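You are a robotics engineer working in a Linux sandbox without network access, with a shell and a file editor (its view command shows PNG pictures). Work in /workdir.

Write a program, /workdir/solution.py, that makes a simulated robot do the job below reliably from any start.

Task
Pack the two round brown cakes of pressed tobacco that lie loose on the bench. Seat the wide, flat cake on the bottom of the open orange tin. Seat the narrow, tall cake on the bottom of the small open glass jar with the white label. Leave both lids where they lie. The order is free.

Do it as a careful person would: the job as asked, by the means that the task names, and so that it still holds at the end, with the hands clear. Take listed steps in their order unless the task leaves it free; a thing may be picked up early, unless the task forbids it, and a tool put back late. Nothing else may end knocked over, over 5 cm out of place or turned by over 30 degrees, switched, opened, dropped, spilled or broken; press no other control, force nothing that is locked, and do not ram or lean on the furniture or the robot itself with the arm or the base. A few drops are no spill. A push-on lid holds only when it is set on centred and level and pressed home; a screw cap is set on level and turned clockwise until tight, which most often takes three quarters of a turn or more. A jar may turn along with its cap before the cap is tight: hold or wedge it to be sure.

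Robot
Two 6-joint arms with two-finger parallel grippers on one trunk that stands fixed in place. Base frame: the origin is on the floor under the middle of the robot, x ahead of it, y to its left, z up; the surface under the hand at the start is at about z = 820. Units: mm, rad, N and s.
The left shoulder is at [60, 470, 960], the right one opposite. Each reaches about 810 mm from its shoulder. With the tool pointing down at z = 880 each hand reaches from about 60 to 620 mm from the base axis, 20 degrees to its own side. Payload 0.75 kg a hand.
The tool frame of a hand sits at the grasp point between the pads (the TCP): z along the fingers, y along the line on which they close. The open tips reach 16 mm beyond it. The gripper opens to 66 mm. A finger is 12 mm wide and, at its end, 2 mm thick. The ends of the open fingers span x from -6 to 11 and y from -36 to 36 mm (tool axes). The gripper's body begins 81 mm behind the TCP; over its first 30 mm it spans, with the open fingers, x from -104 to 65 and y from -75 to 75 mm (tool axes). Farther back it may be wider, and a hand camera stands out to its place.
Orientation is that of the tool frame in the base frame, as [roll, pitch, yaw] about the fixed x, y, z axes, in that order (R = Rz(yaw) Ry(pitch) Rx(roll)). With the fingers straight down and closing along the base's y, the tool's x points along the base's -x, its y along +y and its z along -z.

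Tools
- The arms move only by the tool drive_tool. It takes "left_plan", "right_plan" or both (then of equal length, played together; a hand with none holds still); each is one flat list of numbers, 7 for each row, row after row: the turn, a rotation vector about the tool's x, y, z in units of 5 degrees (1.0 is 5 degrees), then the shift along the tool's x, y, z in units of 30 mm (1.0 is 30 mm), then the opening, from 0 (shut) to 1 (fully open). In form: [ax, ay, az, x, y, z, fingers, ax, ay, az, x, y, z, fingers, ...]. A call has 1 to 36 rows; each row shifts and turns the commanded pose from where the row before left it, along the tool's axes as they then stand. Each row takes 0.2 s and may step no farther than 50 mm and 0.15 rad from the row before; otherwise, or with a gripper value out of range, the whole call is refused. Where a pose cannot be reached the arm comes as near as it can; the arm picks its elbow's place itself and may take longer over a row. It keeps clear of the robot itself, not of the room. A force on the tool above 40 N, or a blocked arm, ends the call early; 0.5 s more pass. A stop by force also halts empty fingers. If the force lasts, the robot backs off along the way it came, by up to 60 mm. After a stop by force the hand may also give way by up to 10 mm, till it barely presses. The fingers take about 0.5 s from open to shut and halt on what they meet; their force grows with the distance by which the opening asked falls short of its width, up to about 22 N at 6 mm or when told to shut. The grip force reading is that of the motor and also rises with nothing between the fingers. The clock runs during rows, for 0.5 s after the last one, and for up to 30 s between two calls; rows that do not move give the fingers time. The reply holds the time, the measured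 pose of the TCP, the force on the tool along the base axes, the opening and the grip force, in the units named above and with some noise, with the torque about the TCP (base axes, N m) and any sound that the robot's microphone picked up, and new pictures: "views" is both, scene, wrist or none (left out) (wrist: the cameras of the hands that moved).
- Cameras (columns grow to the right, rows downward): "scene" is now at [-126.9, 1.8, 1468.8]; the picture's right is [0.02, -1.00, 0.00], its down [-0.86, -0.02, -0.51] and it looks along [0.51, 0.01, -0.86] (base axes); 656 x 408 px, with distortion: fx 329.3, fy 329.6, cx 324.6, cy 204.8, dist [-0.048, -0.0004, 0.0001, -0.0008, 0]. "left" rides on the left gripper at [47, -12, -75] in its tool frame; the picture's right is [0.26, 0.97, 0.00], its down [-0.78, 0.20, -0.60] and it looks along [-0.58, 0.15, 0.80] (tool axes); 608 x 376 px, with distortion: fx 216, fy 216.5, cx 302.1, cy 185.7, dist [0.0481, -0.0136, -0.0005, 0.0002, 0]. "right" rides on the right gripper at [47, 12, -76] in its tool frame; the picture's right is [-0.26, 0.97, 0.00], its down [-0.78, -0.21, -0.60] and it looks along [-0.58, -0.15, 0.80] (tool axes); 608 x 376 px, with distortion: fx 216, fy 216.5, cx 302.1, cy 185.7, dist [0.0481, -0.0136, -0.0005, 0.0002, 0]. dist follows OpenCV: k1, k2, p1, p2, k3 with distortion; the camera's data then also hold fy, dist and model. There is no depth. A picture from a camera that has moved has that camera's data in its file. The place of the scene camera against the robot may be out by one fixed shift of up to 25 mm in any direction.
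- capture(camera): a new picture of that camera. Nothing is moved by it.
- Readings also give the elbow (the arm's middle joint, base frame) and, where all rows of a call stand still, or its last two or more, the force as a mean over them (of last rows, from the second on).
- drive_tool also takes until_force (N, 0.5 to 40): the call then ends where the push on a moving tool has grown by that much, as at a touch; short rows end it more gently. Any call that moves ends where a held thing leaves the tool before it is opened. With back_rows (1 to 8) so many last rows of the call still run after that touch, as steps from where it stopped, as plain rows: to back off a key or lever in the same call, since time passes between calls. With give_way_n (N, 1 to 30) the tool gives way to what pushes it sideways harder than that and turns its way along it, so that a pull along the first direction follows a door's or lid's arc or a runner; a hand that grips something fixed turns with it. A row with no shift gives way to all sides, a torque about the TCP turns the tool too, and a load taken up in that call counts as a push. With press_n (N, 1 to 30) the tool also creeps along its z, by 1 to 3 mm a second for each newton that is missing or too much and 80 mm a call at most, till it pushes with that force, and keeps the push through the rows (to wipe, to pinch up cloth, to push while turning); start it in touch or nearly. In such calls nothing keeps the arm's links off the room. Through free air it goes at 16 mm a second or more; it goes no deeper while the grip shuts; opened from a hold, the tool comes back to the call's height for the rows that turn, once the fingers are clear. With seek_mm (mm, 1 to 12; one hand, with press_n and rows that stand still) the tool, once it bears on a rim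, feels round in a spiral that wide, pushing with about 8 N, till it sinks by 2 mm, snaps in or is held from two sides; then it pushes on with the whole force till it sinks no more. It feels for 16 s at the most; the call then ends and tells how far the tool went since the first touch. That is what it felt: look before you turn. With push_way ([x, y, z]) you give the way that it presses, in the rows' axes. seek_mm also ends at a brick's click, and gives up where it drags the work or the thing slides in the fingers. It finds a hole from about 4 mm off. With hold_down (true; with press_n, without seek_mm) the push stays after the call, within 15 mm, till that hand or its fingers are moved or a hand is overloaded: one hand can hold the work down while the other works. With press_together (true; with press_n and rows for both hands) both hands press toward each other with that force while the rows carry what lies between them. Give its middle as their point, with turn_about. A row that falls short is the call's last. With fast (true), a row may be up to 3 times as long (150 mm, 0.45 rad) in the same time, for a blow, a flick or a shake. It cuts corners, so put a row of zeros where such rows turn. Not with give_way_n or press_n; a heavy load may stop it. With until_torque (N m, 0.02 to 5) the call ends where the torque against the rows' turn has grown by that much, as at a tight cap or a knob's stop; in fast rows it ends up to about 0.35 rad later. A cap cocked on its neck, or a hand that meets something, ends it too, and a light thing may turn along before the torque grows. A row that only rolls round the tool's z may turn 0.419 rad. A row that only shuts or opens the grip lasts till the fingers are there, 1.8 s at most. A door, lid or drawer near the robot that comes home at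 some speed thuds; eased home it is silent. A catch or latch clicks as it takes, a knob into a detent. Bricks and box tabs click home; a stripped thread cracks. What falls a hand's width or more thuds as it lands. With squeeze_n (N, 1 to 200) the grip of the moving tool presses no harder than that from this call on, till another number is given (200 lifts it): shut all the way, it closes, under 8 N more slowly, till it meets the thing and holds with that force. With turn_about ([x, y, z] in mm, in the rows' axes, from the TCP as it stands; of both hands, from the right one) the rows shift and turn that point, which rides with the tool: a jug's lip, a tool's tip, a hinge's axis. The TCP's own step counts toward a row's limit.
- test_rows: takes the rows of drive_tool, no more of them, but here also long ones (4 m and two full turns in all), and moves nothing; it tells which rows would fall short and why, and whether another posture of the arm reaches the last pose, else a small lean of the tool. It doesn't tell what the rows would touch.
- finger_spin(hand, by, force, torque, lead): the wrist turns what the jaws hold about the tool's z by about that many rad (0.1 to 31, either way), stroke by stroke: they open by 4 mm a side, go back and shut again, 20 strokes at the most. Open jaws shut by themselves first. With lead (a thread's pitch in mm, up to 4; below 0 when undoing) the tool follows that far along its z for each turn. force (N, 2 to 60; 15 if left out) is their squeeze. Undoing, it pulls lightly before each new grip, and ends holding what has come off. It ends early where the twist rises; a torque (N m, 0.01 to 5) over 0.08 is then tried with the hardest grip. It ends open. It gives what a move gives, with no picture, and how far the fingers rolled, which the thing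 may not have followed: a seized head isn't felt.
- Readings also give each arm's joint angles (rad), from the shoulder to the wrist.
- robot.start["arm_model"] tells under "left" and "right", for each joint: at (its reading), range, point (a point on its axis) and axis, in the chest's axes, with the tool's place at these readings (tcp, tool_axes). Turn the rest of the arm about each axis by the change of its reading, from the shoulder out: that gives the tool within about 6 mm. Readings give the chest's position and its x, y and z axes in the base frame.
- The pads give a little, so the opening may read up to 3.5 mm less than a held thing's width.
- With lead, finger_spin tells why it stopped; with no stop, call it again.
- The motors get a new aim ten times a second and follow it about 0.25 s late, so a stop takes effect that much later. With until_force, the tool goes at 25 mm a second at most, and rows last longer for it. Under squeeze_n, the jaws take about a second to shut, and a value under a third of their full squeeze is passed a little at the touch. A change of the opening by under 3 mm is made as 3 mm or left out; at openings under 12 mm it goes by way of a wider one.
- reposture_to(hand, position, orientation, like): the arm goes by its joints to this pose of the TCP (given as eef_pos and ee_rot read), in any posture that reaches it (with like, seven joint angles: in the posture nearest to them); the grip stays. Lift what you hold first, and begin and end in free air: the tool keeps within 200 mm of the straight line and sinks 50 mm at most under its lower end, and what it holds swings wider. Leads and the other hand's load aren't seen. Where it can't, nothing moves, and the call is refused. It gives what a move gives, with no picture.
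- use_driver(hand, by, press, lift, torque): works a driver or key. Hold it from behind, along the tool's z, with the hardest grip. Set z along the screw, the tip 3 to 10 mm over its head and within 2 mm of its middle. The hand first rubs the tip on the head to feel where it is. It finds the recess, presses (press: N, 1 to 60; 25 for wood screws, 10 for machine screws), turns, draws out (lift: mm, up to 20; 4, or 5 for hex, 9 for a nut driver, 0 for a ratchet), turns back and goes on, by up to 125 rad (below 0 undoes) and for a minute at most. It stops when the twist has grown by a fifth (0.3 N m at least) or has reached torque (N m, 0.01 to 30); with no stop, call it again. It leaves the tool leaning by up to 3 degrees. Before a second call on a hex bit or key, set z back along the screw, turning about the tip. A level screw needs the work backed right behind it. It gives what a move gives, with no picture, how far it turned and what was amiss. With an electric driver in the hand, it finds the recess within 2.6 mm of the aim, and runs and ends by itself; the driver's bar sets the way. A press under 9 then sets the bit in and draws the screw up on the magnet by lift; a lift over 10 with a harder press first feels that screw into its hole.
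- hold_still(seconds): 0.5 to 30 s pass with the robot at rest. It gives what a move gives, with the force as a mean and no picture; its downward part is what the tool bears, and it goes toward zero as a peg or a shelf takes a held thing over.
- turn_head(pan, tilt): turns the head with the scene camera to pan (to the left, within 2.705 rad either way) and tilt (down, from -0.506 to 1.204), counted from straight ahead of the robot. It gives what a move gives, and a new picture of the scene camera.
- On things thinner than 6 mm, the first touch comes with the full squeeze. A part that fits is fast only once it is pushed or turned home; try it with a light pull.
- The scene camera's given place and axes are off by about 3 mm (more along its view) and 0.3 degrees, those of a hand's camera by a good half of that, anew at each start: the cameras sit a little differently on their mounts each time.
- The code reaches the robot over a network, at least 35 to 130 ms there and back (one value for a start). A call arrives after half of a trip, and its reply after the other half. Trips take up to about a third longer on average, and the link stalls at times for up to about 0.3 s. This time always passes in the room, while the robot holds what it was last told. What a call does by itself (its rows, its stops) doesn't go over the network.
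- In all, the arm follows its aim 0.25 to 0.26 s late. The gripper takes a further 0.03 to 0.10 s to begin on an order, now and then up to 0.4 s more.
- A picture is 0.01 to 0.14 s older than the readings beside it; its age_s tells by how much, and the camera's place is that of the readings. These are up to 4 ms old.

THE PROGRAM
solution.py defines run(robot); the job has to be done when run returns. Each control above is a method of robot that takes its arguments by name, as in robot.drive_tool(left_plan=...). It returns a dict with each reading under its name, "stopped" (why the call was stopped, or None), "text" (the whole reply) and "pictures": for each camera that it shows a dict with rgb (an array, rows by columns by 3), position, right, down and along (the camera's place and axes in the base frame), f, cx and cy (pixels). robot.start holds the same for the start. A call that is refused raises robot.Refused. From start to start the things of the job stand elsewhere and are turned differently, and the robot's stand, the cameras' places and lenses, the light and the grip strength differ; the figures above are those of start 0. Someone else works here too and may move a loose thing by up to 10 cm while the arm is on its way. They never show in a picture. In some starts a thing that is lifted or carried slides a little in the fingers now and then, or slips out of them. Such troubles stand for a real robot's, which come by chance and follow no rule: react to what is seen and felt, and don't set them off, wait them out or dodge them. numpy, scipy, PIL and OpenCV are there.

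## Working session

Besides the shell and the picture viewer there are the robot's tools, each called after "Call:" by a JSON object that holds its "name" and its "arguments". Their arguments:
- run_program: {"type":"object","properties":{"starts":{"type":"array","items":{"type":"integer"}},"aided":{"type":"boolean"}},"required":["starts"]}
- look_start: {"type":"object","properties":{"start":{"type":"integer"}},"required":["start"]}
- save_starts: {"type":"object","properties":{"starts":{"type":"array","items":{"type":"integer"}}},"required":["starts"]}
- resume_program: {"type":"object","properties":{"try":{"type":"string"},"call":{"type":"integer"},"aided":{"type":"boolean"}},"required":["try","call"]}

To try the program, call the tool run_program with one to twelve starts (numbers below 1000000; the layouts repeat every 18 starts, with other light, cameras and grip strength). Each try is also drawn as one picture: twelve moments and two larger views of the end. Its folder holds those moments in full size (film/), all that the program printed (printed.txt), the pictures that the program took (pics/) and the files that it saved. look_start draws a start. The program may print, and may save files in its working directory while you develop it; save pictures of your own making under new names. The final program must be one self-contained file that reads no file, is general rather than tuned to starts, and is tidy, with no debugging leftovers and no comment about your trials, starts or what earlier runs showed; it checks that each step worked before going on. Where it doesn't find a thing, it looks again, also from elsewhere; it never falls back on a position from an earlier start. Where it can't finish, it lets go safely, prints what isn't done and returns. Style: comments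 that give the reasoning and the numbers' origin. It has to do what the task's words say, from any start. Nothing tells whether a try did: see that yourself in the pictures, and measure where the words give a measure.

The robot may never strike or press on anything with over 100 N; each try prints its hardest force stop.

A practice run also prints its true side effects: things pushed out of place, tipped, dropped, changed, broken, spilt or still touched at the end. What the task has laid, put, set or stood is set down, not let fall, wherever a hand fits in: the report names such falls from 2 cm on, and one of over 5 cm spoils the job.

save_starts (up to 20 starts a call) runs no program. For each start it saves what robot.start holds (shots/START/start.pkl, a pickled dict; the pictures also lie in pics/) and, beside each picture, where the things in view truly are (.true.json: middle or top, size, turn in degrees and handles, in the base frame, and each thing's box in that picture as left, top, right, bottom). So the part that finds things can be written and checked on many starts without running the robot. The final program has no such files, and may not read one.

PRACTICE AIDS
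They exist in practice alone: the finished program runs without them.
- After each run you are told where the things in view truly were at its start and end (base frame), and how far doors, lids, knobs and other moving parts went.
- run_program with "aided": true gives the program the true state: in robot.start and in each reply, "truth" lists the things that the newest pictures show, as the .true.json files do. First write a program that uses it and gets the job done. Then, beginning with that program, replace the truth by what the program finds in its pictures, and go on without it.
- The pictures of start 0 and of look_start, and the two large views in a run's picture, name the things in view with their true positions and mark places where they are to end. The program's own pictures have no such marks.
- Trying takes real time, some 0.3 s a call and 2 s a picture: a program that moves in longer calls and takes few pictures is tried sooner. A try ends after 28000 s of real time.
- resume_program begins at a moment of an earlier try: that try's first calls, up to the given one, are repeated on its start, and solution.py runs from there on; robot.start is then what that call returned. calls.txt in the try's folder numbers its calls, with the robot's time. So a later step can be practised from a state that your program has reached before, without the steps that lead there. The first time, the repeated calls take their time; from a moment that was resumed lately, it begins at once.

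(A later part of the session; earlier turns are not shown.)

Call:
{"name": "run_program", "arguments": {"starts": [1,7,8,9,10,11]}}

```text
start 1: the program ran to its end; ended at 84 s after 49 calls; force stops 0; side effects: none; picture: runs/008_start1/film.png
truly, at the start (base frame, mm): pressed tobacco cake middle [363.0, -272.0, 832.0], turned -113.0 degrees; tin open top [439.0, -150.0, 824.0], turned 13.0 degrees; pressed tobacco cake middle [405.0, 218.0, 842.0], turned -116.0 degrees; jar top [299.0, 172.0, 824.0], turned 71.0 degrees; sample jar middle [299.0, 172.0, 864.0], turned 71.0 degrees; tobacco tin middle [439.0, -150.0, 861.0], turned 13.0 degrees; second flip-top pack lid middle [485.0, 200.0, 915.0], turned to -0.0 degrees (shut 0.0, open 130.0); cigarette middle [445.0, 80.0, 828.0], turned -89.0 degrees; flip-top pack middle [485.0, 200.0, 860.0], turned -98.0 degrees; cigarette middle [468.0, 80.0, 828.0], turned -88.0 degrees; flip-top pack lid middle [505.0, 283.0, 904.0], turned to 115.0 degrees (shut 0.0, open 130.0); cigarette tray middle [480.0, 80.0, 829.0], turned -90.0 degrees; cigarette middle [491.0, 80.0, 828.0], turned -91.0 degrees; flip-top pack middle [475.0, 280.0, 860.0], turned -85.0 degrees; lid middle [345.0, 330.0, 827.0], turned -90.0 degrees; lid middle [550.0, -280.0, 827.0], turned -90.0 degrees
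truly, at the end (base frame, mm): pressed tobacco cake middle [451.0, -148.0, 836.0], turned -100.0 degrees; tin open top [441.0, -150.0, 824.0], turned 13.0 degrees; pressed tobacco cake middle [299.0, 172.0, 846.0], turned -162.0 degrees; jar top [299.0, 172.0, 824.0], turned 71.0 degrees; sample jar middle [299.0, 172.0, 864.0], turned 71.0 degrees; lid middle [345.0, 330.0, 827.0], turned -90.0 degrees; second flip-top pack lid middle [485.0, 200.0, 915.0], turned to -0.0 degrees (shut 0.0, open 130.0); flip-top pack lid middle [505.0, 283.0, 904.0], turned to 115.0 degrees (shut 0.0, open 130.0); flip-top pack middle [475.0, 280.0, 860.0], turned -85.0 degrees; tobacco tin middle [441.0, -150.0, 861.0], turned 13.0 degrees; flip-top pack middle [485.0, 200.0, 860.0], turned -98.0 degrees; cigarette pack middle [480.0, 380.0, 831.0], turned -87.0 degrees; cigarette pack middle [480.0, 465.0, 831.0], turned -94.0 degrees; lid middle [550.0, -280.0, 827.0], turned -90.0 degrees; cigarette middle [445.0, 80.0, 828.0], turned -89.0 degrees; cigarette middle [468.0, 80.0, 828.0], turned -88.0 degrees
truly, parts that move: second flip-top pack lid turns from 0 (shut) to 130 (open) degrees: -0 at the start, -0 to -0 on the way, -0 at the end; flip-top pack lid turns from 0 (shut) to 130 (open) degrees: 115 at the start, 115 to 115 on the way, 115 at the end; pouch sealer timer dial turns from 0 (shut) to 120 (open) degrees: 0 at the start, 0 to 0 on the way, 0 at the end; stationery drawer slides from 0 (shut) to 348 (open) mm: 0 at the start, 0 to 0 on the way, 0 at the end; bench scale tare button slides from 0 (shut) to 2 (open) mm: -0 at the start, -0 to -0 on the way, -0 at the end; pouch drawer slides from 0 (shut) to 348 (open) mm: 0 at the start, 0 to 0 on the way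, 0 at the end
the flat cake is no longer where it was

start 7: the program ran to its end; ended at 157 s after 100 calls; force stops 0; side effects: none; picture: runs/008_start7/film.png
truly, at the start (base frame, mm): pressed tobacco cake middle [301.0, -355.0, 832.0], turned 48.0 degrees; tin open top [440.0, -207.0, 824.0], turned -105.0 degrees; pressed tobacco cake middle [346.0, 99.0, 842.0], turned -118.0 degrees; jar top [265.0, -27.0, 824.0], turned 61.0 degrees; sample jar middle [265.0, -27.0, 864.0], turned 61.0 degrees; tobacco tin middle [440.0, -207.0, 861.0], turned -105.0 degrees; second flip-top pack lid middle [482.0, 150.0, 915.0], turned to -0.0 degrees (shut 0.0, open 130.0); cigarette middle [442.0, 30.0, 828.0], turned -89.0 degrees; cigarette middle [465.0, 30.0, 828.0], turned -88.0 degrees; cigarette tray middle [477.0, 30.0, 829.0], turned -90.0 degrees; cigarette middle [488.0, 30.0, 828.0], turned -91.0 degrees; flip-top pack middle [482.0, 150.0, 860.0], turned -98.0 degrees; torn cigarette middle [511.0, 30.0, 828.0], turned -87.0 degrees; flip-top pack lid middle [502.0, 233.0, 904.0], turned to 115.0 degrees (shut 0.0, open 130.0); lid middle [550.0, -330.0, 827.0], turned -90.0 degrees; flip-top pack middle [472.0, 230.0, 860.0], turned -85.0 degrees
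truly, at the end (base frame, mm): pressed tobacco cake middle [436.0, -208.0, 836.0], turned 60.0 degrees; pressed tobacco cake middle [265.0, -26.0, 846.0], turned -136.0 degrees; jar top [265.0, -27.0, 824.0], turned 61.0 degrees; lid middle [342.0, 280.0, 827.0], turned -90.0 degrees; flip-top pack lid middle [502.0, 233.0, 904.0], turned to 115.0 degrees (shut 0.0, open 130.0); tobacco tin middle [440.0, -207.0, 861.0], turned -105.0 degrees; second flip-top pack lid middle [482.0, 150.0, 915.0], turned to -0.0 degrees (shut 0.0, open 130.0); flip-top pack middle [472.0, 230.0, 860.0], turned -85.0 degrees; cigarette pack middle [477.0, 330.0, 831.0], turned -87.0 degrees; flip-top pack middle [482.0, 150.0, 860.0], turned -98.0 degrees; cigarette pack middle [477.0, 415.0, 831.0], turned -94.0 degrees; lid middle [550.0, -330.0, 827.0], turned -90.0 degrees; sample jar middle [265.0, -27.0, 864.0], turned 61.0 degrees; cigarette pack middle [477.0, 500.0, 831.0], turned -93.0 degrees; tobacco pouch middle [554.0, -150.0, 826.0]; cigarette middle [442.0, 30.0, 828.0], turned -89.0 degrees
truly, parts that move: second flip-top pack lid turns from 0 (shut) to 130 (open) degrees: -0 at the start, -0 to -0 on the way, -0 at the end; flip-top pack lid turns from 0 (shut) to 130 (open) degrees: 115 at the start, 115 to 115 on the way, 115 at the end; stationery drawer slides from 0 (shut) to 348 (open) mm: 0 at the start, 0 to 0 on the way, 0 at the end; pouch sealer timer dial turns from 0 (shut) to 120 (open) degrees: 0 at the start, 0 to 0 on the way, 0 at the end; bench scale tare button slides from 0 (shut) to 2 (open) mm: -0 at the start, -0 to -0 on the way, -0 at the end; pouch drawer slides from 0 (shut) to 348 (open) mm: 0 at the start, 0 to 0 on the way, 0 at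 the end
right arm stopped: stopped in row 8 (right hand): the held thing left the tool; the commanded pose is now the measured one
left arm stopped: stopped in row 8 (left hand): the held thing left the tool; the commanded pose is now the measured one

start 8: the program ran to its end; ended at 368 s after 183 calls; force stops 0; side effects: none; picture: runs/008_start8/film.png
truly, at the start (base frame, mm): pressed tobacco cake middle [276.0, -274.0, 832.0], turned -166.0 degrees; pressed tobacco cake middle [269.0, 64.0, 842.0], turned -41.0 degrees; jar top [383.0, 129.0, 824.0], turned 72.0 degrees; sample jar middle [383.0, 129.0, 864.0], turned 72.0 degrees; second flip-top pack lid middle [510.0, 150.0, 915.0], turned to -0.0 degrees (shut 0.0, open 130.0); tobacco tin middle [373.0, -32.0, 861.0], turned -54.0 degrees; flip-top pack middle [510.0, 150.0, 860.0], turned -98.0 degrees; lid middle [370.0, 280.0, 827.0], turned -90.0 degrees; cigarette middle [470.0, 30.0, 828.0], turned -89.0 degrees; flip-top pack lid middle [530.0, 233.0, 904.0], turned to 115.0 degrees (shut 0.0, open 130.0); flip-top pack middle [500.0, 230.0, 860.0], turned -85.0 degrees; cigarette middle [493.0, 30.0, 828.0], turned -88.0 degrees; cigarette tray middle [505.0, 30.0, 829.0], turned -90.0 degrees; cigarette middle [516.0, 30.0, 828.0], turned -91.0 degrees; torn cigarette middle [539.0, 30.0, 828.0], turned -87.0 degrees; pouch drawer middle [417.0, 117.0, 702.0], slid to 0.0 (shut 0.0, open 348.0)
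truly, at the end (base frame, mm): pressed tobacco cake middle [372.0, -41.0, 836.0], turned -150.0 degrees; pressed tobacco cake middle [385.0, 126.0, 846.0], turned -26.0 degrees; jar top [381.0, 130.0, 824.0], turned 72.0 degrees; lid middle [370.0, 280.0, 827.0], turned -90.0 degrees; flip-top pack lid middle [530.0, 233.0, 904.0], turned to 115.0 degrees (shut 0.0, open 130.0); sample jar middle [381.0, 130.0, 864.0], turned 72.0 degrees; second flip-top pack lid middle [510.0, 150.0, 915.0], turned to -0.0 degrees (shut 0.0, open 130.0); flip-top pack middle [500.0, 230.0, 860.0], turned -85.0 degrees; cigarette pack middle [505.0, 330.0, 831.0], turned -87.0 degrees; cigarette pack middle [505.0, 415.0, 831.0], turned -94.0 degrees; flip-top pack middle [510.0, 150.0, 860.0], turned -98.0 degrees; lid middle [550.0, -330.0, 827.0], turned -90.0 degrees; tobacco tin middle [373.0, -32.0, 861.0], turned -54.0 degrees; cigarette pack middle [505.0, 500.0, 831.0], turned -93.0 degrees; tobacco pouch middle [554.0, -150.0, 826.0]; cigarette middle [470.0, 30.0, 828.0], turned -89.0 degrees
truly, parts that move: second flip-top pack lid turns from 0 (shut) to 130 (open) degrees: -0 at the start, -0 to -0 on the way, -0 at the end; flip-top pack lid turns from 0 (shut) to 130 (open) degrees: 115 at the start, 115 to 115 on the way, 115 at the end; pouch drawer slides from 0 (shut) to 348 (open) mm: 0 at the start, 0 to 0 on the way, 0 at the end; pouch sealer timer dial turns from 0 (shut) to 120 (open) degrees: 0 at the start, 0 to 0 on the way, 0 at the end; stationery drawer slides from 0 (shut) to 348 (open) mm: 0 at the start, 0 to 0 on the way, 0 at the end; date coder power switch turns from 0 (shut) to 90 (open) degrees: 0 at the start, 0 to 0 on the way, 0 at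 the end; bench scale tare button slides from 0 (shut) to 2 (open) mm: -0 at the start, -0 to -0 on the way, -0 at the end; film wrapper power switch turns from 0 (shut) to 90 (open) degrees: 0 at the start, 0 to 0 on the way, 0 at the end
the flat cake is not to be seen
the flat cake is not to be seen
the flat cake is not to be seen
the flat cake is not to be seen
the flat cake is not to be seen
the flat cake is not to be seen
the flat cake is not to be seen
the flat cake is not to be seen
the flat cake is not to be seen
Not done: the flat cake is not seated in the tin.

start 9: the program ran to its end; ended at 90 s after 51 calls; force stops 0; side effects: none; picture: runs/008_start9/film.png
truly, at the start (base frame, mm): pressed tobacco cake middle [304.0, -240.0, 832.0], turned -173.0 degrees; pressed tobacco cake middle [274.0, 323.0, 842.0], turned -23.0 degrees; jar top [292.0, 105.0, 824.0], turned -178.0 degrees; sample jar middle [292.0, 105.0, 864.0], turned -178.0 degrees; second flip-top pack lid middle [481.0, 250.0, 915.0], turned to -0.0 degrees (shut 0.0, open 130.0); cigarette middle [441.0, 130.0, 828.0], turned -89.0 degrees; tobacco tin middle [416.0, -76.0, 861.0], turned -3.0 degrees; cigarette middle [464.0, 130.0, 828.0], turned -88.0 degrees; flip-top pack middle [481.0, 250.0, 860.0], turned -98.0 degrees; cigarette tray middle [476.0, 130.0, 829.0], turned -90.0 degrees; cigarette middle [487.0, 130.0, 828.0], turned -91.0 degrees; flip-top pack lid middle [501.0, 333.0, 904.0], turned to 115.0 degrees (shut 0.0, open 130.0); torn cigarette middle [510.0, 130.0, 828.0], turned -87.0 degrees; flip-top pack middle [471.0, 330.0, 860.0], turned -85.0 degrees; lid middle [341.0, 380.0, 827.0], turned -90.0 degrees; tobacco pouch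 middle [554.0, -50.0, 826.0]
truly, at the end (base frame, mm): pressed tobacco cake middle [423.0, -71.0, 836.0], turned -166.0 degrees; pressed tobacco cake middle [292.0, 105.0, 846.0], turned -91.0 degrees; jar top [292.0, 105.0, 824.0], turned -177.0 degrees; second flip-top pack lid middle [481.0, 250.0, 915.0], turned to -0.0 degrees (shut 0.0, open 130.0); flip-top pack lid middle [501.0, 333.0, 904.0], turned to 115.0 degrees (shut 0.0, open 130.0); lid middle [341.0, 380.0, 827.0], turned -90.0 degrees; flip-top pack middle [471.0, 330.0, 860.0], turned -85.0 degrees; flip-top pack middle [481.0, 250.0, 860.0], turned -98.0 degrees; sample jar middle [292.0, 105.0, 864.0], turned -177.0 degrees; cigarette pack middle [476.0, 430.0, 831.0], turned -87.0 degrees; cigarette middle [441.0, 130.0, 828.0], turned -89.0 degrees; tobacco tin middle [416.0, -76.0, 861.0], turned -3.0 degrees; cigarette middle [464.0, 130.0, 828.0], turned -88.0 degrees; cigarette tray middle [476.0, 130.0, 829.0], turned -90.0 degrees; cigarette middle [487.0, 130.0, 828.0], turned -91.0 degrees; lid middle [550.0, -230.0, 827.0], turned -90.0 degrees
truly, parts that move: second flip-top pack lid turns from 0 (shut) to 130 (open) degrees: -0 at the start, -0 to -0 on the way, -0 at the end; flip-top pack lid turns from 0 (shut) to 130 (open) degrees: 115 at the start, 115 to 115 on the way, 115 at the end; stationery drawer slides from 0 (shut) to 348 (open) mm: 0 at the start, 0 to 0 on the way, 0 at the end; bench scale tare button slides from 0 (shut) to 2 (open) mm: -0 at the start, -0 to -0 on the way, -0 at the end; pouch sealer timer dial turns from 0 (shut) to 120 (open) degrees: 0 at the start, 0 to 0 on the way, 0 at the end; pouch drawer slides from 0 (shut) to 348 (open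) mm: 0 at the start, 0 to 0 on the way, 0 at the end

start 10: the program ran to its end; ended at 76 s after 45 calls; force stops 0; side effects: none; picture: runs/008_start10/film.png
truly, at the start (base frame, mm): pressed tobacco cake middle [291.0, -238.0, 832.0], turned -78.0 degrees; tin open top [428.0, -100.0, 824.0], turned -131.0 degrees; pressed tobacco cake middle [335.0, 243.0, 842.0], turned 62.0 degrees; jar top [340.0, 65.0, 824.0], turned 165.0 degrees; sample jar middle [340.0, 65.0, 864.0], turned 165.0 degrees; second flip-top pack lid middle [486.0, 200.0, 915.0], turned to -0.0 degrees (shut 0.0, open 130.0); cigarette middle [446.0, 80.0, 828.0], turned -89.0 degrees; cigarette middle [469.0, 80.0, 828.0], turned -88.0 degrees; flip-top pack middle [486.0, 200.0, 860.0], turned -98.0 degrees; tobacco tin middle [428.0, -100.0, 861.0], turned -131.0 degrees; cigarette tray middle [481.0, 80.0, 829.0], turned -90.0 degrees; cigarette middle [492.0, 80.0, 828.0], turned -91.0 degrees; torn cigarette middle [515.0, 80.0, 828.0], turned -87.0 degrees; flip-top pack lid middle [506.0, 283.0, 904.0], turned to 115.0 degrees (shut 0.0, open 130.0); flip-top pack middle [476.0, 280.0, 860.0], turned -85.0 degrees; lid middle [346.0, 330.0, 827.0], turned -90.0 degrees
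truly, at the end (base frame, mm): pressed tobacco cake middle [429.0, -100.0, 836.0], turned -77.0 degrees; pressed tobacco cake middle [339.0, 66.0, 846.0], turned 64.0 degrees; jar top [340.0, 65.0, 824.0], turned 165.0 degrees; lid middle [346.0, 330.0, 827.0], turned -90.0 degrees; second flip-top pack lid middle [486.0, 200.0, 915.0], turned to -0.0 degrees (shut 0.0, open 130.0); flip-top pack lid middle [506.0, 283.0, 904.0], turned to 115.0 degrees (shut 0.0, open 130.0); flip-top pack middle [476.0, 280.0, 860.0], turned -85.0 degrees; flip-top pack middle [486.0, 200.0, 860.0], turned -98.0 degrees; cigarette pack middle [481.0, 380.0, 831.0], turned -87.0 degrees; tobacco tin middle [428.0, -100.0, 861.0], turned -131.0 degrees; sample jar middle [340.0, 65.0, 864.0], turned 165.0 degrees; cigarette pack middle [481.0, 465.0, 831.0], turned -94.0 degrees; lid middle [550.0, -280.0, 827.0], turned -90.0 degrees; cigarette middle [446.0, 80.0, 828.0], turned -89.0 degrees; cigarette middle [469.0, 80.0, 828.0], turned -88.0 degrees; cigarette tray middle [481.0, 80.0, 829.0], turned -90.0 degrees
truly, parts that move: second flip-top pack lid turns from 0 (shut) to 130 (open) degrees: -0 at the start, -0 to -0 on the way, -0 at the end; flip-top pack lid turns from 0 (shut) to 130 (open) degrees: 115 at the start, 115 to 115 on the way, 115 at the end; stationery drawer slides from 0 (shut) to 348 (open) mm: 0 at the start, 0 to 0 on the way, 0 at the end; pouch sealer timer dial turns from 0 (shut) to 120 (open) degrees: 0 at the start, 0 to 0 on the way, 0 at the end; pouch drawer slides from 0 (shut) to 348 (open) mm: 0 at the start, 0 to 0 on the way, 0 at the end

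start 11: the program ran to its end; ended at 332 s after 170 calls; force stops 0; side effects: none; picture: runs/008_start11/film.png
truly, at the start (base frame, mm): pressed tobacco cake middle [272.0, -311.0, 832.0], turned 39.0 degrees; tin open top [335.0, -134.0, 824.0], turned 87.0 degrees; pressed tobacco cake middle [367.0, 138.0, 842.0], turned -33.0 degrees; jar top [307.0, 37.0, 824.0], turned -120.0 degrees; sample jar middle [307.0, 37.0, 864.0], turned -120.0 degrees; cigarette middle [441.0, 80.0, 828.0], turned -89.0 degrees; second flip-top pack lid middle [481.0, 200.0, 915.0], turned to -0.0 degrees (shut 0.0, open 130.0); cigarette middle [464.0, 80.0, 828.0], turned -88.0 degrees; cigarette tray middle [476.0, 80.0, 829.0], turned -90.0 degrees; cigarette middle [487.0, 80.0, 828.0], turned -91.0 degrees; flip-top pack middle [481.0, 200.0, 860.0], turned -98.0 degrees; torn cigarette middle [510.0, 80.0, 828.0], turned -87.0 degrees; tobacco tin middle [335.0, -134.0, 861.0], turned 87.0 degrees; lid middle [550.0, -280.0, 827.0], turned -90.0 degrees; flip-top pack lid middle [501.0, 283.0, 904.0], turned to 115.0 degrees (shut 0.0, open 130.0); flip-top pack middle [471.0, 280.0, 860.0], turned -85.0 degrees
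truly, at the end (base frame, mm): pressed tobacco cake middle [347.0, -123.0, 854.0], turned -68.0 degrees; pressed tobacco cake middle [306.0, 33.0, 846.0], turned -48.0 degrees; jar top [307.0, 37.0, 824.0], turned -120.0 degrees; lid middle [341.0, 330.0, 827.0], turned -90.0 degrees; second flip-top pack lid middle [481.0, 200.0, 915.0], turned to -0.0 degrees (shut 0.0, open 130.0); flip-top pack lid middle [501.0, 283.0, 904.0], turned to 115.0 degrees (shut 0.0, open 130.0); flip-top pack middle [471.0, 280.0, 860.0], turned -85.0 degrees; tobacco tin middle [335.0, -133.0, 861.0], turned 87.0 degrees; flip-top pack middle [481.0, 200.0, 860.0], turned -98.0 degrees; cigarette pack middle [476.0, 380.0, 831.0], turned -87.0 degrees; sample jar middle [307.0, 37.0, 864.0], turned -120.0 degrees; cigarette pack middle [476.0, 465.0, 831.0], turned -94.0 degrees; lid middle [550.0, -280.0, 827.0], turned -90.0 degrees; cigarette middle [441.0, 80.0, 828.0], turned -89.0 degrees; cigarette middle [464.0, 80.0, 828.0], turned -88.0 degrees; cigarette tray middle [476.0, 80.0, 829.0], turned -90.0 degrees
truly, parts that move: second flip-top pack lid turns from 0 (shut) to 130 (open) degrees: -0 at the start, -0 to -0 on the way, -0 at the end; flip-top pack lid turns from 0 (shut) to 130 (open) degrees: 115 at the start, 115 to 115 on the way, 115 at the end; bench scale tare button slides from 0 (shut) to 2 (open) mm: -0 at the start, -0 to -0 on the way, -0 at the end; pouch sealer timer dial turns from 0 (shut) to 120 (open) degrees: 0 at the start, 0 to 0 on the way, 0 at the end; stationery drawer slides from 0 (shut) to 348 (open) mm: 0 at the start, 0 to 0 on the way, 0 at the end; date coder power switch turns from 0 (shut) to 90 (open) degrees: 0 at the start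, 0 to 0 on the way, 0 at the end; film wrapper power switch turns from 0 (shut) to 90 (open) degrees: 0 at the start, 0 to 0 on the way, 0 at the end; pouch drawer slides from 0 (shut) to 348 (open) mm: 0 at the start, 0 to 0 on the way, 0 at the end
right arm stopped: stopped in row 7 (right hand): the held thing left the tool; the commanded pose is now the measured one
right arm stopped: stopped in row 11 (right hand): the held thing left the tool; the commanded pose is now the measured one
right arm stopped: stopped in row 8 (right hand): the held thing left the tool; the commanded pose is now the measured one
the flat cake is not to be seen
the flat cake is not to be seen
the flat cake is not to be seen
the flat cake is not to be seen
the flat cake is not to be seen
the flat cake is not to be seen
Not done: the flat cake is not seated in the tin.
```

```bash
cd /workdir && grep "peer\|PRINT" runs/008_start8/notes.txt | head -3 | cut -c1-220; echo; awk '$1<=62' runs/008_start11/notes.txt | grep -v "near\|survey\|grasp\|tips" | cut -c1-170
```

```text
 30 peer 110.00 [(0.15, 'flat cake', array([ -5.26, -19.24,  22.46]), array([-0.01, -0.  ,  1.  ])), (-0.05, 'flat cake', array([ 142.65, -229.22,   17.2 ]), array([0.87, 0.5 , 0.  ]))]
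 30 peer 110.00 [(0.41, 'tall cake', array([-5.45, -9.07, 66.68]), array([ 0.43,  0.71, -0.55]))]
 34 peer 110.00 [(0.3, 'flat cake', array([-8.03, -9.73, 47.03]), array([0.27, 0.03, 0.96]))]

  4 hover [(0.95, 'flat cake', array([-9.06,  9.67,  1.39]), array([ 0.  , -0.02,  1.  ]))]
 11 held [ 1.94  0.13 16.11] [-1.93  1.8 ] 0.88 57.80
 12 PRINT right arm stopped: stopped in row 7 (right hand): the held thing left the tool; the commanded pose is now the measured one
 17 hover [(0.89, 'flat cake', array([ 2.24, -0.69,  1.05]), array([-0.  , -0.03,  1.  ])), (0.31, 'tall cake', array([ 86.78, 147.67,  16.66]), array([ 0.99, -0.09, -0.1
 24 held [ 2.45  0.13 15.6 ] [-1.08  1.83] 0.85 57.80
 25 held [ 2.   -0.21 18.55] [1.98 0.66] 0.83 57.40
 26 PRINT right arm stopped: stopped in row 11 (right hand): the held thing left the tool; the commanded pose is now the measured one
 31 mouth [ 335.5  -135.68  902.27] [ 4.41  6.   -0.31] 0.92 0.95
 31 peer 0.00 []
 31 peer 0.00 []
 32 hover [(0.92, 'flat cake', array([1.22, 4.14, 4.15]), array([-0.02, -0.03,  1.  ]))]
 39 held [ 3.07 -0.41 17.31] [1.49 1.6 ] 0.81 58.90
 40 PRINT right arm stopped: stopped in row 8 (right hand): the held thing left the tool; the commanded pose is now the measured one
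 45 hover [(0.91, 'flat cake', array([-2.34,  1.44,  3.62]), array([-0.01, -0.01,  1.  ]))]
 52 held [ 0.45 -0.41 14.75] [6.45 1.37] 0.88 58.90
 53 held [ 0.2  -0.47 14.66] [8.1  1.74] 0.83 58.50
 54 held [ 1.55 -0.52 13.98] [ 2.44 -0.4 ] 0.83 58.50
 54 mouth [ 331.38 -140.93  907.78] [7.17 1.4  5.26] 0.96 0.29
 54 over  28.76 36.67 [-9.99 -8.07] -1.00 False
 55 held [ 1.58 -0.52 14.1 ] [ 1.78 -0.88] 0.82 58.50
 55 mouth [ 332.22 -139.71  906.98] [ 0.84  1.22 -0.8 ] 0.80 0.48
 55 over  15.53 23.52 [-1.27 -0.51] -0.85 False
 56 held [ 1.73 -0.52 13.83] [ 1.7  -1.39] 0.81 58.50
 56 mouth [ 332.96 -139.13  906.78] [ 0.74  0.57 -0.2 ] 0.92 0.50
 56 over  9.19 16.84 [2.08 2.33] -5.58 False
 57 held [ 1.56 -0.53 14.12] [ 1.9  -1.24] 0.83 58.50
 57 mouth [ 332.97 -139.53  905.99] [ 0.01 -0.4  -0.79] 0.96 0.47
 57 over  4.61 12.61 [0.39 0.02] -3.48 False
 58 held [ 1.58 -0.49 13.8 ] [2.28 0.31] 0.81 58.50
 58 mouth [ 334.03 -138.32  907.31] [1.06 1.21 1.32] 0.93 0.45
 58 over in -5.62 2.38 [-0.88 -1.37] -4.19 False
 59 held [ 1.54 -0.4  13.97] [1.82 0.42] 0.78 58.50
 59 mouth [ 334.41 -137.98  907.42] [0.38 0.34 0.11] 0.93 0.44
 59 over in -9.13 -1.12 [-0.67 -1.13] -3.17 False
 60 released 66.10
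 62 mouth [ 326.89 -141.52  904.75] [-7.52 -3.54 -2.67] 0.89 1.00
 62 peer 0.00 [(0.31, 'flat cake', array([10.69, 12.45, 35.38]), array([-0.05, -0.27,  0.96]))]
```

```bash
cd /workdir; ls; ls dev runs; wc -l dev/p1_vision.py dev/p2_arm.py dev/p3_job.py; cat dev/build.sh; cat dev/wrap.py
```

```text
dev
pics
runs
shots
solution.py
start0
dev:
build.sh
draw.py
exp2.py
p1_old.py
p1_vision.py
p2_arm.py
p2_old.py
p3_job.py
p3_old.py
pics.py
replay.py
show.py
sol.py
t1.py
t2.py
t3.py
t4.py
t5.py
t6.py
t7.py
t8.py
util.py
wrap.py

runs:
002_start0
003_start0
003_start3
003_start5
004_start0
005_start0
005_start5
006_start0
006_start12
006_start16
006_start3
007_start1
007_start16
007_start2
007_start3
007_start4
007_start6
008_start1
008_start10
008_start11
008_start7
008_start8
008_start9
  341 dev/p1_vision.py
  141 dev/p2_arm.py
  466 dev/p3_job.py
  948 total
cd /workdir
cat dev/p1_vision.py dev/p2_arm.py dev/p3_job.py | grep -v '# DBG$' > dev/sol.py
cat dev/p1_vision.py dev/p2_arm.py dev/p3_job.py dev/wrap.py > solution.py
python3 -B -c "import solution"; cd dev; python3 -B -c "import sol"


_run = run
_notes = []
_cur = [None]


def dbg(*a):
    with np.printoptions(suppress=True, precision=2, linewidth=250):
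        _notes.append(f"{len(_cur[0].log) - 1 if _cur[0] else 0:3d} " + " ".join(f"{x:.2f}" if isinstance(x, (float, np.floating)) else str(x) for x in a))


_print = print


def print(*a):
    dbg("PRINT", *a)
    _print(*a)


class _Log:
    def __init__(self, robot):
        self._r, self.start, self.Refused, self.log = robot, robot.start, robot.Refused, [("start", {}, robot.start)]

    def __getattr__(self, name):
        f = getattr(self._r, name)

        def call(**k):
            r = f(**k)
            self.log.append((name, k, r))
            return r
        return call


def run(robot):
    import pickle
    r = _cur[0] = _Log(robot)
    try:
        _run(r)
    finally:
        pickle.dump(r.log, open("log.pkl", "wb"))
        open("notes.txt", "w").write("\n".join(_notes) + "\n")
```

```bash
cd /workdir; cat dev/p1_vision.py
```

```text
from collections import namedtuple
from itertools import product

import cv2
import numpy as np
from scipy.spatial.transform import Rotation

BENCH = 820.0                       # height of the bench top
UP = np.array([0.0, 0.0, 1.0])
AREA = (190.0, 600.0, -520.0, 540.0)  # x and y span of the bench within reach

Cake = namedtuple("Cake", "name radius height depth")
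Vessel = namedtuple("Vessel", "name inner outer band rim neck body play orange")
FLAT = Cake("flat cake", 29.1, 24.0, 11.0)
TALL = Cake("tall cake", 18.45, 45.0, 14.0)
TIN = Vessel("tin", 38.3, 40.3, 0.5, 903.0, 0.0, 46.0, 2.5, True)
JAR = Vessel("jar", 24.6, 27.6, 3.0, 894.0, 14.0, 33.0, 1.3, False)

Sighting = namedtuple("Sighting", "centre axis quality seen")


def unit(v):
    return v / np.linalg.norm(v, axis=-1, keepdims=True)


def length(vector):
    return float(np.linalg.norm(vector))


def turn(vector):
    return Rotation.from_rotvec(vector).as_matrix()


def across(axis):
    """Two unit vectors square to the axis and to each other."""
    a = unit(np.cross(axis, [1.0, 0, 0] if abs(axis[0]) < 0.8 else [0, 1.0, 0]))
    return a, np.cross(axis, a)


def circle(centre, axis, radius, count=72):
    a, b = across(axis)
    angle = np.linspace(0, 2 * np.pi, count, endpoint=False)[:, None]
    return centre + radius * (np.cos(angle) * a + np.sin(angle) * b)


def ramp(value, low, high):
    return np.clip((value - low) / (high - low), 0, 1)


class View:
    """A picture with its camera's pose, and its colours relative to the bench's."""

    def __init__(self, picture, position=None, axes=None, fingers=()):
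        self.rgb = picture["rgb"].astype(np.float32)
        self.size = self.rgb.shape[:2]
        self.focal = np.array([picture["f"], picture.get("fy", picture["f"])])
        self.middle = np.array([picture["cx"], picture["cy"]])
        self.dist = np.array(picture.get("dist", np.zeros(5)), float)
        self.position = np.array(picture["position"], float) if position is None else position
        self.axes = camera_axes(picture) if axes is None else axes
        self.free = np.ones(self.size, np.float32)
        for finger in fingers:
            self.hide(finger)
        self.rate_colours()

    def project(self, points):
        local = (points - self.position) @ self.axes
        depth = np.maximum(local[..., 2], 1.0)
        x, y = local[..., 0] / depth, local[..., 1] / depth
        k1, k2, p1, p2, k3 = self.dist
        r2 = np.minimum(x * x + y * y, 3.2)   # the lens model holds only within the picture
        gain = 1 + r2 * (k1 + r2 * (k2 + r2 * k3))
        bent = np.stack([x * gain + 2 * p1 * x * y + p2 * (r2 + 2 * x * x),
                         y * gain + 2 * p2 * x * y + p1 * (r2 + 2 * y * y)], -1)
        return bent * self.focal + self.middle

    def on_level(self, pixel, z):
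        """The point at height z that a pixel shows."""
        matrix = np.array([[self.focal[0], 0, self.middle[0]], [0, self.focal[1], self.middle[1]], [0, 0, 1]])
        flat = cv2.undistortPoints(np.array(pixel, float).reshape(1, 1, 2), matrix, self.dist).ravel()
        ray = self.axes @ np.append(flat, 1.0)
        return self.position + ray * (z - self.position[2]) / min(ray[2], -1e-3)

    def sample(self, image, pixels):
        grid = pixels.astype(np.float32).reshape(pixels.shape[0], -1, 2)
        values = cv2.remap(image, grid[..., 0], grid[..., 1], cv2.INTER_LINEAR)
        return values.reshape(pixels.shape[:-1] + image.shape[2:])

    def cover(self, points):
        """Mask of the pixels that the convex body with these corners covers."""
        mask = np.zeros(self.size, np.uint8)
        pixels = np.clip(self.project(points), -3000, 3000)
        cv2.fillConvexPoly(mask, cv2.convexHull(np.round(pixels * 8).astype(np.int32)), 1, shift=3)
        return mask > 0

    def hide(self, points):
        self.free[self.cover(points)] = 0

    def rate_colours(self):
        """Light and colour cast vary, so colours are taken as ratios to the bench's wood."""
        soft = cv2.GaussianBlur(self.rgb, (0, 0), 0.8) + 4   # +4 calms the grain in dark places
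        pixels = self.project(level_grid(AREA, BENCH, 6.0))
        colours = self.sample(soft, pixels)[self.sample(self.free, pixels) > 0.99]
        wood = colours[(colours[:, 0] > 1.2 * colours[:, 2]) & (colours[:, 0] < 1.45 * colours[:, 1])
                       & (colours[:, 0] > colours[:, 1]) & (colours[:, 0] > 60)]
        ratio = np.log(soft / np.median(wood if len(wood) > 20 else soft.reshape(-1, 3), axis=0))
        red = ratio[..., 0] - ratio[..., 1]
        self.brown = (ramp(red, 0.06, 0.16) * ramp(ratio[..., 0], -0.05, -0.2)
                      * ramp(red, 0.6, 0.5)).astype(np.float32)
        self.orange = (ramp(red, 0.2, 0.3) * ramp(ratio[..., 0], -0.7, -0.4)).astype(np.float32)
        self.wood = ((np.abs(red) < 0.09) & (np.abs(ratio[..., 2] - ratio[..., 0]) < 0.2)).astype(np.float32)
        self.blue = (self.rgb[..., 2] / np.median(soft[..., 2] / np.exp(ratio[..., 2]))).astype(np.float32)


def camera_axes(picture):
    u, _, v = np.linalg.svd(np.array([picture["right"], picture["down"], picture["along"]], float).T)
    return u @ v


def level_grid(area, z, step):
    x, y = np.meshgrid(np.arange(area[0], area[1], step), np.arange(area[2], area[3], step), indexing="ij")
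    return np.stack([x, y, np.full(x.shape, z)], -1)


def cake_corners(cake, centre, axis, margin=0.0):
    half = axis * (cake.height / 2 - 1.2 + margin)
    return np.vstack([circle(centre + half, axis, cake.radius + margin),
                      circle(centre - half, axis, cake.radius + margin)])


def peak(score, offsets):
    """Place (to a fraction of a step) and height of each row's highest value."""
    best = np.clip(np.argmax(score, 1), 1, score.shape[1] - 2)
    rows = np.arange(len(score))
    before, top, after = score[rows, best - 1], score[rows, best], score[rows, best + 1]
    fine = np.clip(0.5 * (before - after) / np.minimum(before - 2 * top + after, -1e-9), -1, 1)
    return offsets[best] + fine * (offsets[1] - offsets[0]), top


def cake_edges(view, cake, centre, axis, reach):
    """Points of the cake's expected outline, and how far out from each the picture has it."""
    corners = cake_corners(cake, centre, axis)
    hull = cv2.convexHull(view.project(corners).astype(np.float32), returnPoints=False).ravel()
    loop = corners[np.append(hull, hull[0])]
    way = np.append(0, np.cumsum(np.linalg.norm(np.diff(view.project(loop), axis=0), axis=1)))
    points = np.stack([np.interp(np.linspace(0, way[-1], 96, endpoint=False), way, c) for c in loop.T], 1)
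    pixels = view.project(points)
    along = np.roll(pixels, -1, 0) - np.roll(pixels, 1, 0)
    normals = unit(np.stack([along[:, 1], -along[:, 0]], 1))
    normals *= np.sign(np.sum(normals * (pixels - pixels.mean(0))))
    offsets = np.arange(-reach, reach + 0.1, 0.5)

    def at(image, extra):
        return view.sample(image, pixels[:, None] + normals[:, None] * (offsets + extra)[:, None])

    step = np.linalg.norm(at(view.rgb, 0.9) - at(view.rgb, -0.9), axis=-1)
    shift, height = peak(step * at(view.brown, -3.0) * (1 - at(view.brown, 2.5)), offsets)
    seen = view.sample(view.free, pixels[:, None] + normals[:, None] * np.array([-2.0, 3.0])[:, None]).min(1) > 0.99
    return points, normals, shift, ramp(height, 4, 16) * seen, seen


def rim_edges(view, vessel, centre, axis, reach):
    """Points of the pale lip's expected middle line, and how far out from each the picture has it."""
    def ring(radius, depth):
        return view.project(circle(centre - axis * depth, axis, radius, 96))

    points = circle(centre - axis * vessel.band / 2, axis, (vessel.inner + vessel.outer) / 2, 96)
    pixels = view.project(points)
    along = np.roll(pixels, -1, 0) - np.roll(pixels, 1, 0)
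    normals = unit(np.stack([along[:, 1], -along[:, 0]], 1))
    normals *= np.sign(np.sum(normals * (pixels - pixels.mean(0))))
    inner, outer = ([np.sum((ring(radius, depth) - pixels) * normals, 1) for depth in (0, vessel.band)]
                    for radius in (vessel.inner, vessel.outer))
    inner, outer = np.minimum(np.min(inner, 0), -1.0), np.maximum(np.max(outer, 0), 1.0)
    offsets = np.arange(-reach, reach + 0.1, 0.5)

    def at(image, extra):
        return view.sample(image, pixels[:, None] + normals[:, None] * (offsets + extra[:, None])[..., None])

    rise = at(view.blue, inner + 1) - at(view.blue, inner - 1)
    fall = at(view.blue, outer - 1) - at(view.blue, outer + 1)
    shift, height = peak(np.sqrt(np.maximum(rise, 0) * np.maximum(fall, 0)), offsets)
    ends = np.stack([inner - 2, outer + 2], 1)
    seen = view.sample(view.free, pixels[:, None] + normals[:, None] * ends[..., None]).min(1) > 0.99
    return points, normals, shift, ramp(height, 0.04, 0.16) * seen, seen


def fit(view, edges, thing, centre, axis, reach, z_slack, tilt_slack=0.0):
    """Move a thing's model till its outline lies on the picture's edges.

    reach is the first search width in pixels. z_slack (mm) and tilt_slack (rad) say how far
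    height and axis may be off the guess; they hold the fit where the outline says little.
    """
    z_guess, axis_guess = centre[2], axis
    tilt = np.zeros(2)
    a, b = across(axis)
    stiffness = np.array([0, 0, 1 / z_slack] + [1 / max(tilt_slack, 1e-6)] * 2) ** 2
    for width in np.maximum(reach * np.array([1, 0.7, 0.5, 0.3, 0, 0, 0]), 2.0):
        points, normals, shift, weight, seen = edges(view, thing, centre, axis, width)
        pixels = view.project(points)
        moves = list(np.eye(3) * 0.1) + [0.001 * np.cross(w, points - centre) for w in (a, b)]
        slope = np.stack([np.sum((view.project(points + m) - pixels) * normals, 1) for m in moves], 1)
        slope /= [0.1, 0.1, 0.1, 0.001, 0.001]
        off_guess = np.r_[0, 0, centre[2] - z_guess, tilt]
        change = np.zeros(5)
        for scale in np.maximum(width * np.array([1, 0.5, 0.25, 0.25]), 0.6):
            trust = weight / (1 + ((shift - slope @ change) / scale) ** 2) ** 2
            change = np.linalg.solve((slope.T * trust) @ slope + np.diag(stiffness + 1e-3),
                                     (slope.T * trust) @ shift - stiffness * off_guess)
        centre, tilt = centre + change[:3], tilt + change[3:]
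        axis = turn(a * tilt[0] + b * tilt[1]) @ axis_guess
    agree = (weight > 0.3) & (np.abs(shift - slope @ change) < 1.2)
    return Sighting(centre, axis, agree.sum() / max(seen.sum(), 1), seen.mean())


def overlap(view, cake, sighting):
    """Share that the cake's model and the brown pixels round it have in common."""
    free = view.free > 0
    model = view.cover(cake_corners(cake, sighting.centre, sighting.axis)) & free
    brown = (view.brown > 0.5) & free & view.cover(cake_corners(cake, sighting.centre, sighting.axis, 10.0))
    return (model & brown).sum() / max((model | brown).sum(), 1)


def rest_height(cake, axis):
    """Height of a cake's middle over its lowest point."""
    return cake.height / 2 * abs(axis[2]) + cake.radius * np.hypot(axis[0], axis[1])


def find_cakes(view, z_slack, tilt_slack=0.0, floor=BENCH):
    """Each brown patch on the bench that has a cake's outline, as (score, cake, sighting), best first."""
    mask = cv2.morphologyEx(((view.brown > 0.5) * view.free).astype(np.uint8), cv2.MORPH_OPEN, np.ones((3, 3)))
    _, _, stats, middles = cv2.connectedComponentsWithStats(mask)
    lying = [turn(UP * angle)[:, 0] for angle in np.arange(0, np.pi, np.pi / 6)]
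    found = []
    for area, middle in zip(stats[1:, cv2.CC_STAT_AREA], middles[1:]):
        guesses = []
        for cake, axis in product((FLAT, TALL), [UP] + lying):
            centre = view.on_level(middle, floor + rest_height(cake, axis))
            if area < 40 or not (AREA[0] < centre[0] < AREA[1] and AREA[2] < centre[1] < AREA[3]):
                continue
            expected = view.cover(cake_corners(cake, centre, axis)).sum()
            if 0.5 * expected < area < 1.5 * expected:
                sighting = fit(view, cake_edges, cake, centre, axis, 0.25 * np.sqrt(expected), z_slack,
                               tilt_slack if axis is UP else 0.15)
                score = overlap(view, cake, sighting) * sighting.quality
                guesses.append((score if axis is UP else score - 0.05, cake, sighting))
        if guesses:
            found.append(max(guesses, key=lambda guess: guess[0]))
    return sorted(found, key=lambda guess: -guess[0])


def find_vessels(view, vessel, z_slack, area=AREA):
    """All pale rings of this vessel's size, best first."""
    step = 1.5
    grid = level_grid(area, vessel.rim, step)
    pixels = view.project(grid)
    from_above = cv2.GaussianBlur(view.sample(view.blue, pixels), (0, 0), 0.6)
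    ridges = cv2.morphologyEx(from_above, cv2.MORPH_TOPHAT, cv2.getStructuringElement(cv2.MORPH_ELLIPSE, (7, 7)))
    ridges = (ramp(ridges, 0.05, 0.3) * view.sample(view.free, pixels)).astype(np.float32)
    distance = step * np.hypot(*np.mgrid[-38:39, -38:39])
    spread = z_slack / (view.position[2] - vessel.rim)
    score = np.zeros_like(ridges)
    for scale in (1 - spread, 1, 1 + spread):
        off = np.abs(distance - scale * (vessel.inner + vessel.outer) / 2)
        on, beside = off < 1.6, (off > 4) & (off < 8)
        score = np.maximum(score, cv2.filter2D(ridges, -1, on / on.sum() - beside / beside.sum(),
                                               borderType=cv2.BORDER_CONSTANT))
    found = []
    for _ in range(4):
        i, j = np.unravel_index(np.argmax(score), score.shape)
        strength = score[i, j]
        if strength < 0.12:
            break
        score[max(i - 8, 0):i + 9, max(j - 8, 0):j + 9] = 0
        reach = 5.0 * view.focal[0] / np.linalg.norm(grid[i, j] - view.position)
        sighting = fit(view, rim_edges, vessel, grid[i, j], UP, reach, z_slack)
        found.append((strength, sighting, orange_share(view, vessel, sighting.centre)))
    return found


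def find_mouth(view, vessel, z_slack, area=AREA):
    """The best ring that has this vessel's size and wall, or None."""
    found = [(strength * s.quality, s) for strength, s, orange in find_vessels(view, vessel, z_slack, area)
             if s.quality > 0.5 and s.seen > 0.3 and (orange > 0.05) == vessel.orange]
    score, sighting = max(found, key=lambda f: f[0], default=(0, None))
    return sighting if score > 0.12 else None


def follow_mouth(view, vessel, last):
    """The mouth's middle, if its ring or the near half of it lies within 35 mm of this place."""
    best = fit(view, rim_edges, vessel, last, UP, 8.0, 20.0)
    if best.quality < 0.8 or best.seen < 0.3:
        around = (last[0] - 90, last[0] + 90, last[1] - 90, last[1] + 90)
        others = [s for _, s, _ in find_vessels(view, vessel, 10.0, around)]
        best = max([best] + others, key=lambda s: s.quality * min(s.seen, 0.4))
        best = fit(view, rim_edges, vessel, best.centre, UP, 3.0, 20.0)
    dbg("mouth", best.centre, best.centre - last, best.quality, best.seen)  # DBG
    good = best.quality > 0.55 and best.seen > 0.25 and length(best.centre - last) < 35
    return best.centre if good else None


def orange_share(view, vessel, mouth):
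    """Share of orange on the wall below a mouth."""
    wall = view.cover(np.vstack([circle(mouth - UP * depth, UP, vessel.outer + 5) for depth in (15, 80)]))
    wall &= ~view.cover(circle(mouth, UP, vessel.outer)) & (view.free > 0)
    return float(view.orange[wall].mean()) if wall.any() else 0.0


def finger_bodies(opening):
    """Corners (tool frame) of two wedges that hold the fingers with a small margin."""
    section = ((18.0, -3.2, 8.4, 3.0), (-50.0, -15.0, 27.0, 34.0))
    return [np.array([[x, side * (opening / 2 + y), z] for z, far, near, thick in section
                      for x in (far, near) for y in (-0.5, thick)]) for side in (-1, 1)]


def finger_edges(view, opening, centre, _axis, reach):
    """Points on the fingertips' expected outline (tool frame), and how far out the picture has it."""
    points, normals = [], []
    for side in (-1, 1):
        near = centre + [7.6, side * (opening / 2 + 0.5), 17.2]
        far = near - [10.0, 0, 0]
        lines = ((near, far - near, np.linspace(0.2, 0.8, 10)),
                 (near + [0, side * 2.25, 0], np.array([0.21, side * 0.41, -1]), np.linspace(3, 25, 12)),
                 (far, np.array([-0.18, 0, -1]), np.linspace(3, 25, 12)))
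        inside = view.project(centre + [2.6, side * (opening / 2 + 3), 0])
        for start, way, steps in lines:
            line = start + steps[:, None] * way
            pixels = view.project(line)
            along = unit(view.project(line + 0.1 * way) - pixels)
            normal = np.stack([along[:, 1], -along[:, 0]], 1)
            points.append(line)
            normals.append(normal * np.sign(np.sum(normal * (pixels - inside))))
    points, normals = np.vstack(points), np.vstack(normals)
    pixels, grey = view.project(points), view.rgb.mean(-1)
    offsets = np.arange(-reach, reach + 0.1, 0.5)

    def at(extra):
        return view.sample(grey, pixels[:, None] + normals[:, None] * (offsets + extra)[:, None])

    shift, height = peak((at(0.9) - at(-0.9)) * ramp(at(-2.5), 95, 75), offsets)
    return points, normals, shift, ramp(height, 10, 30), np.ones(len(points), bool)
```

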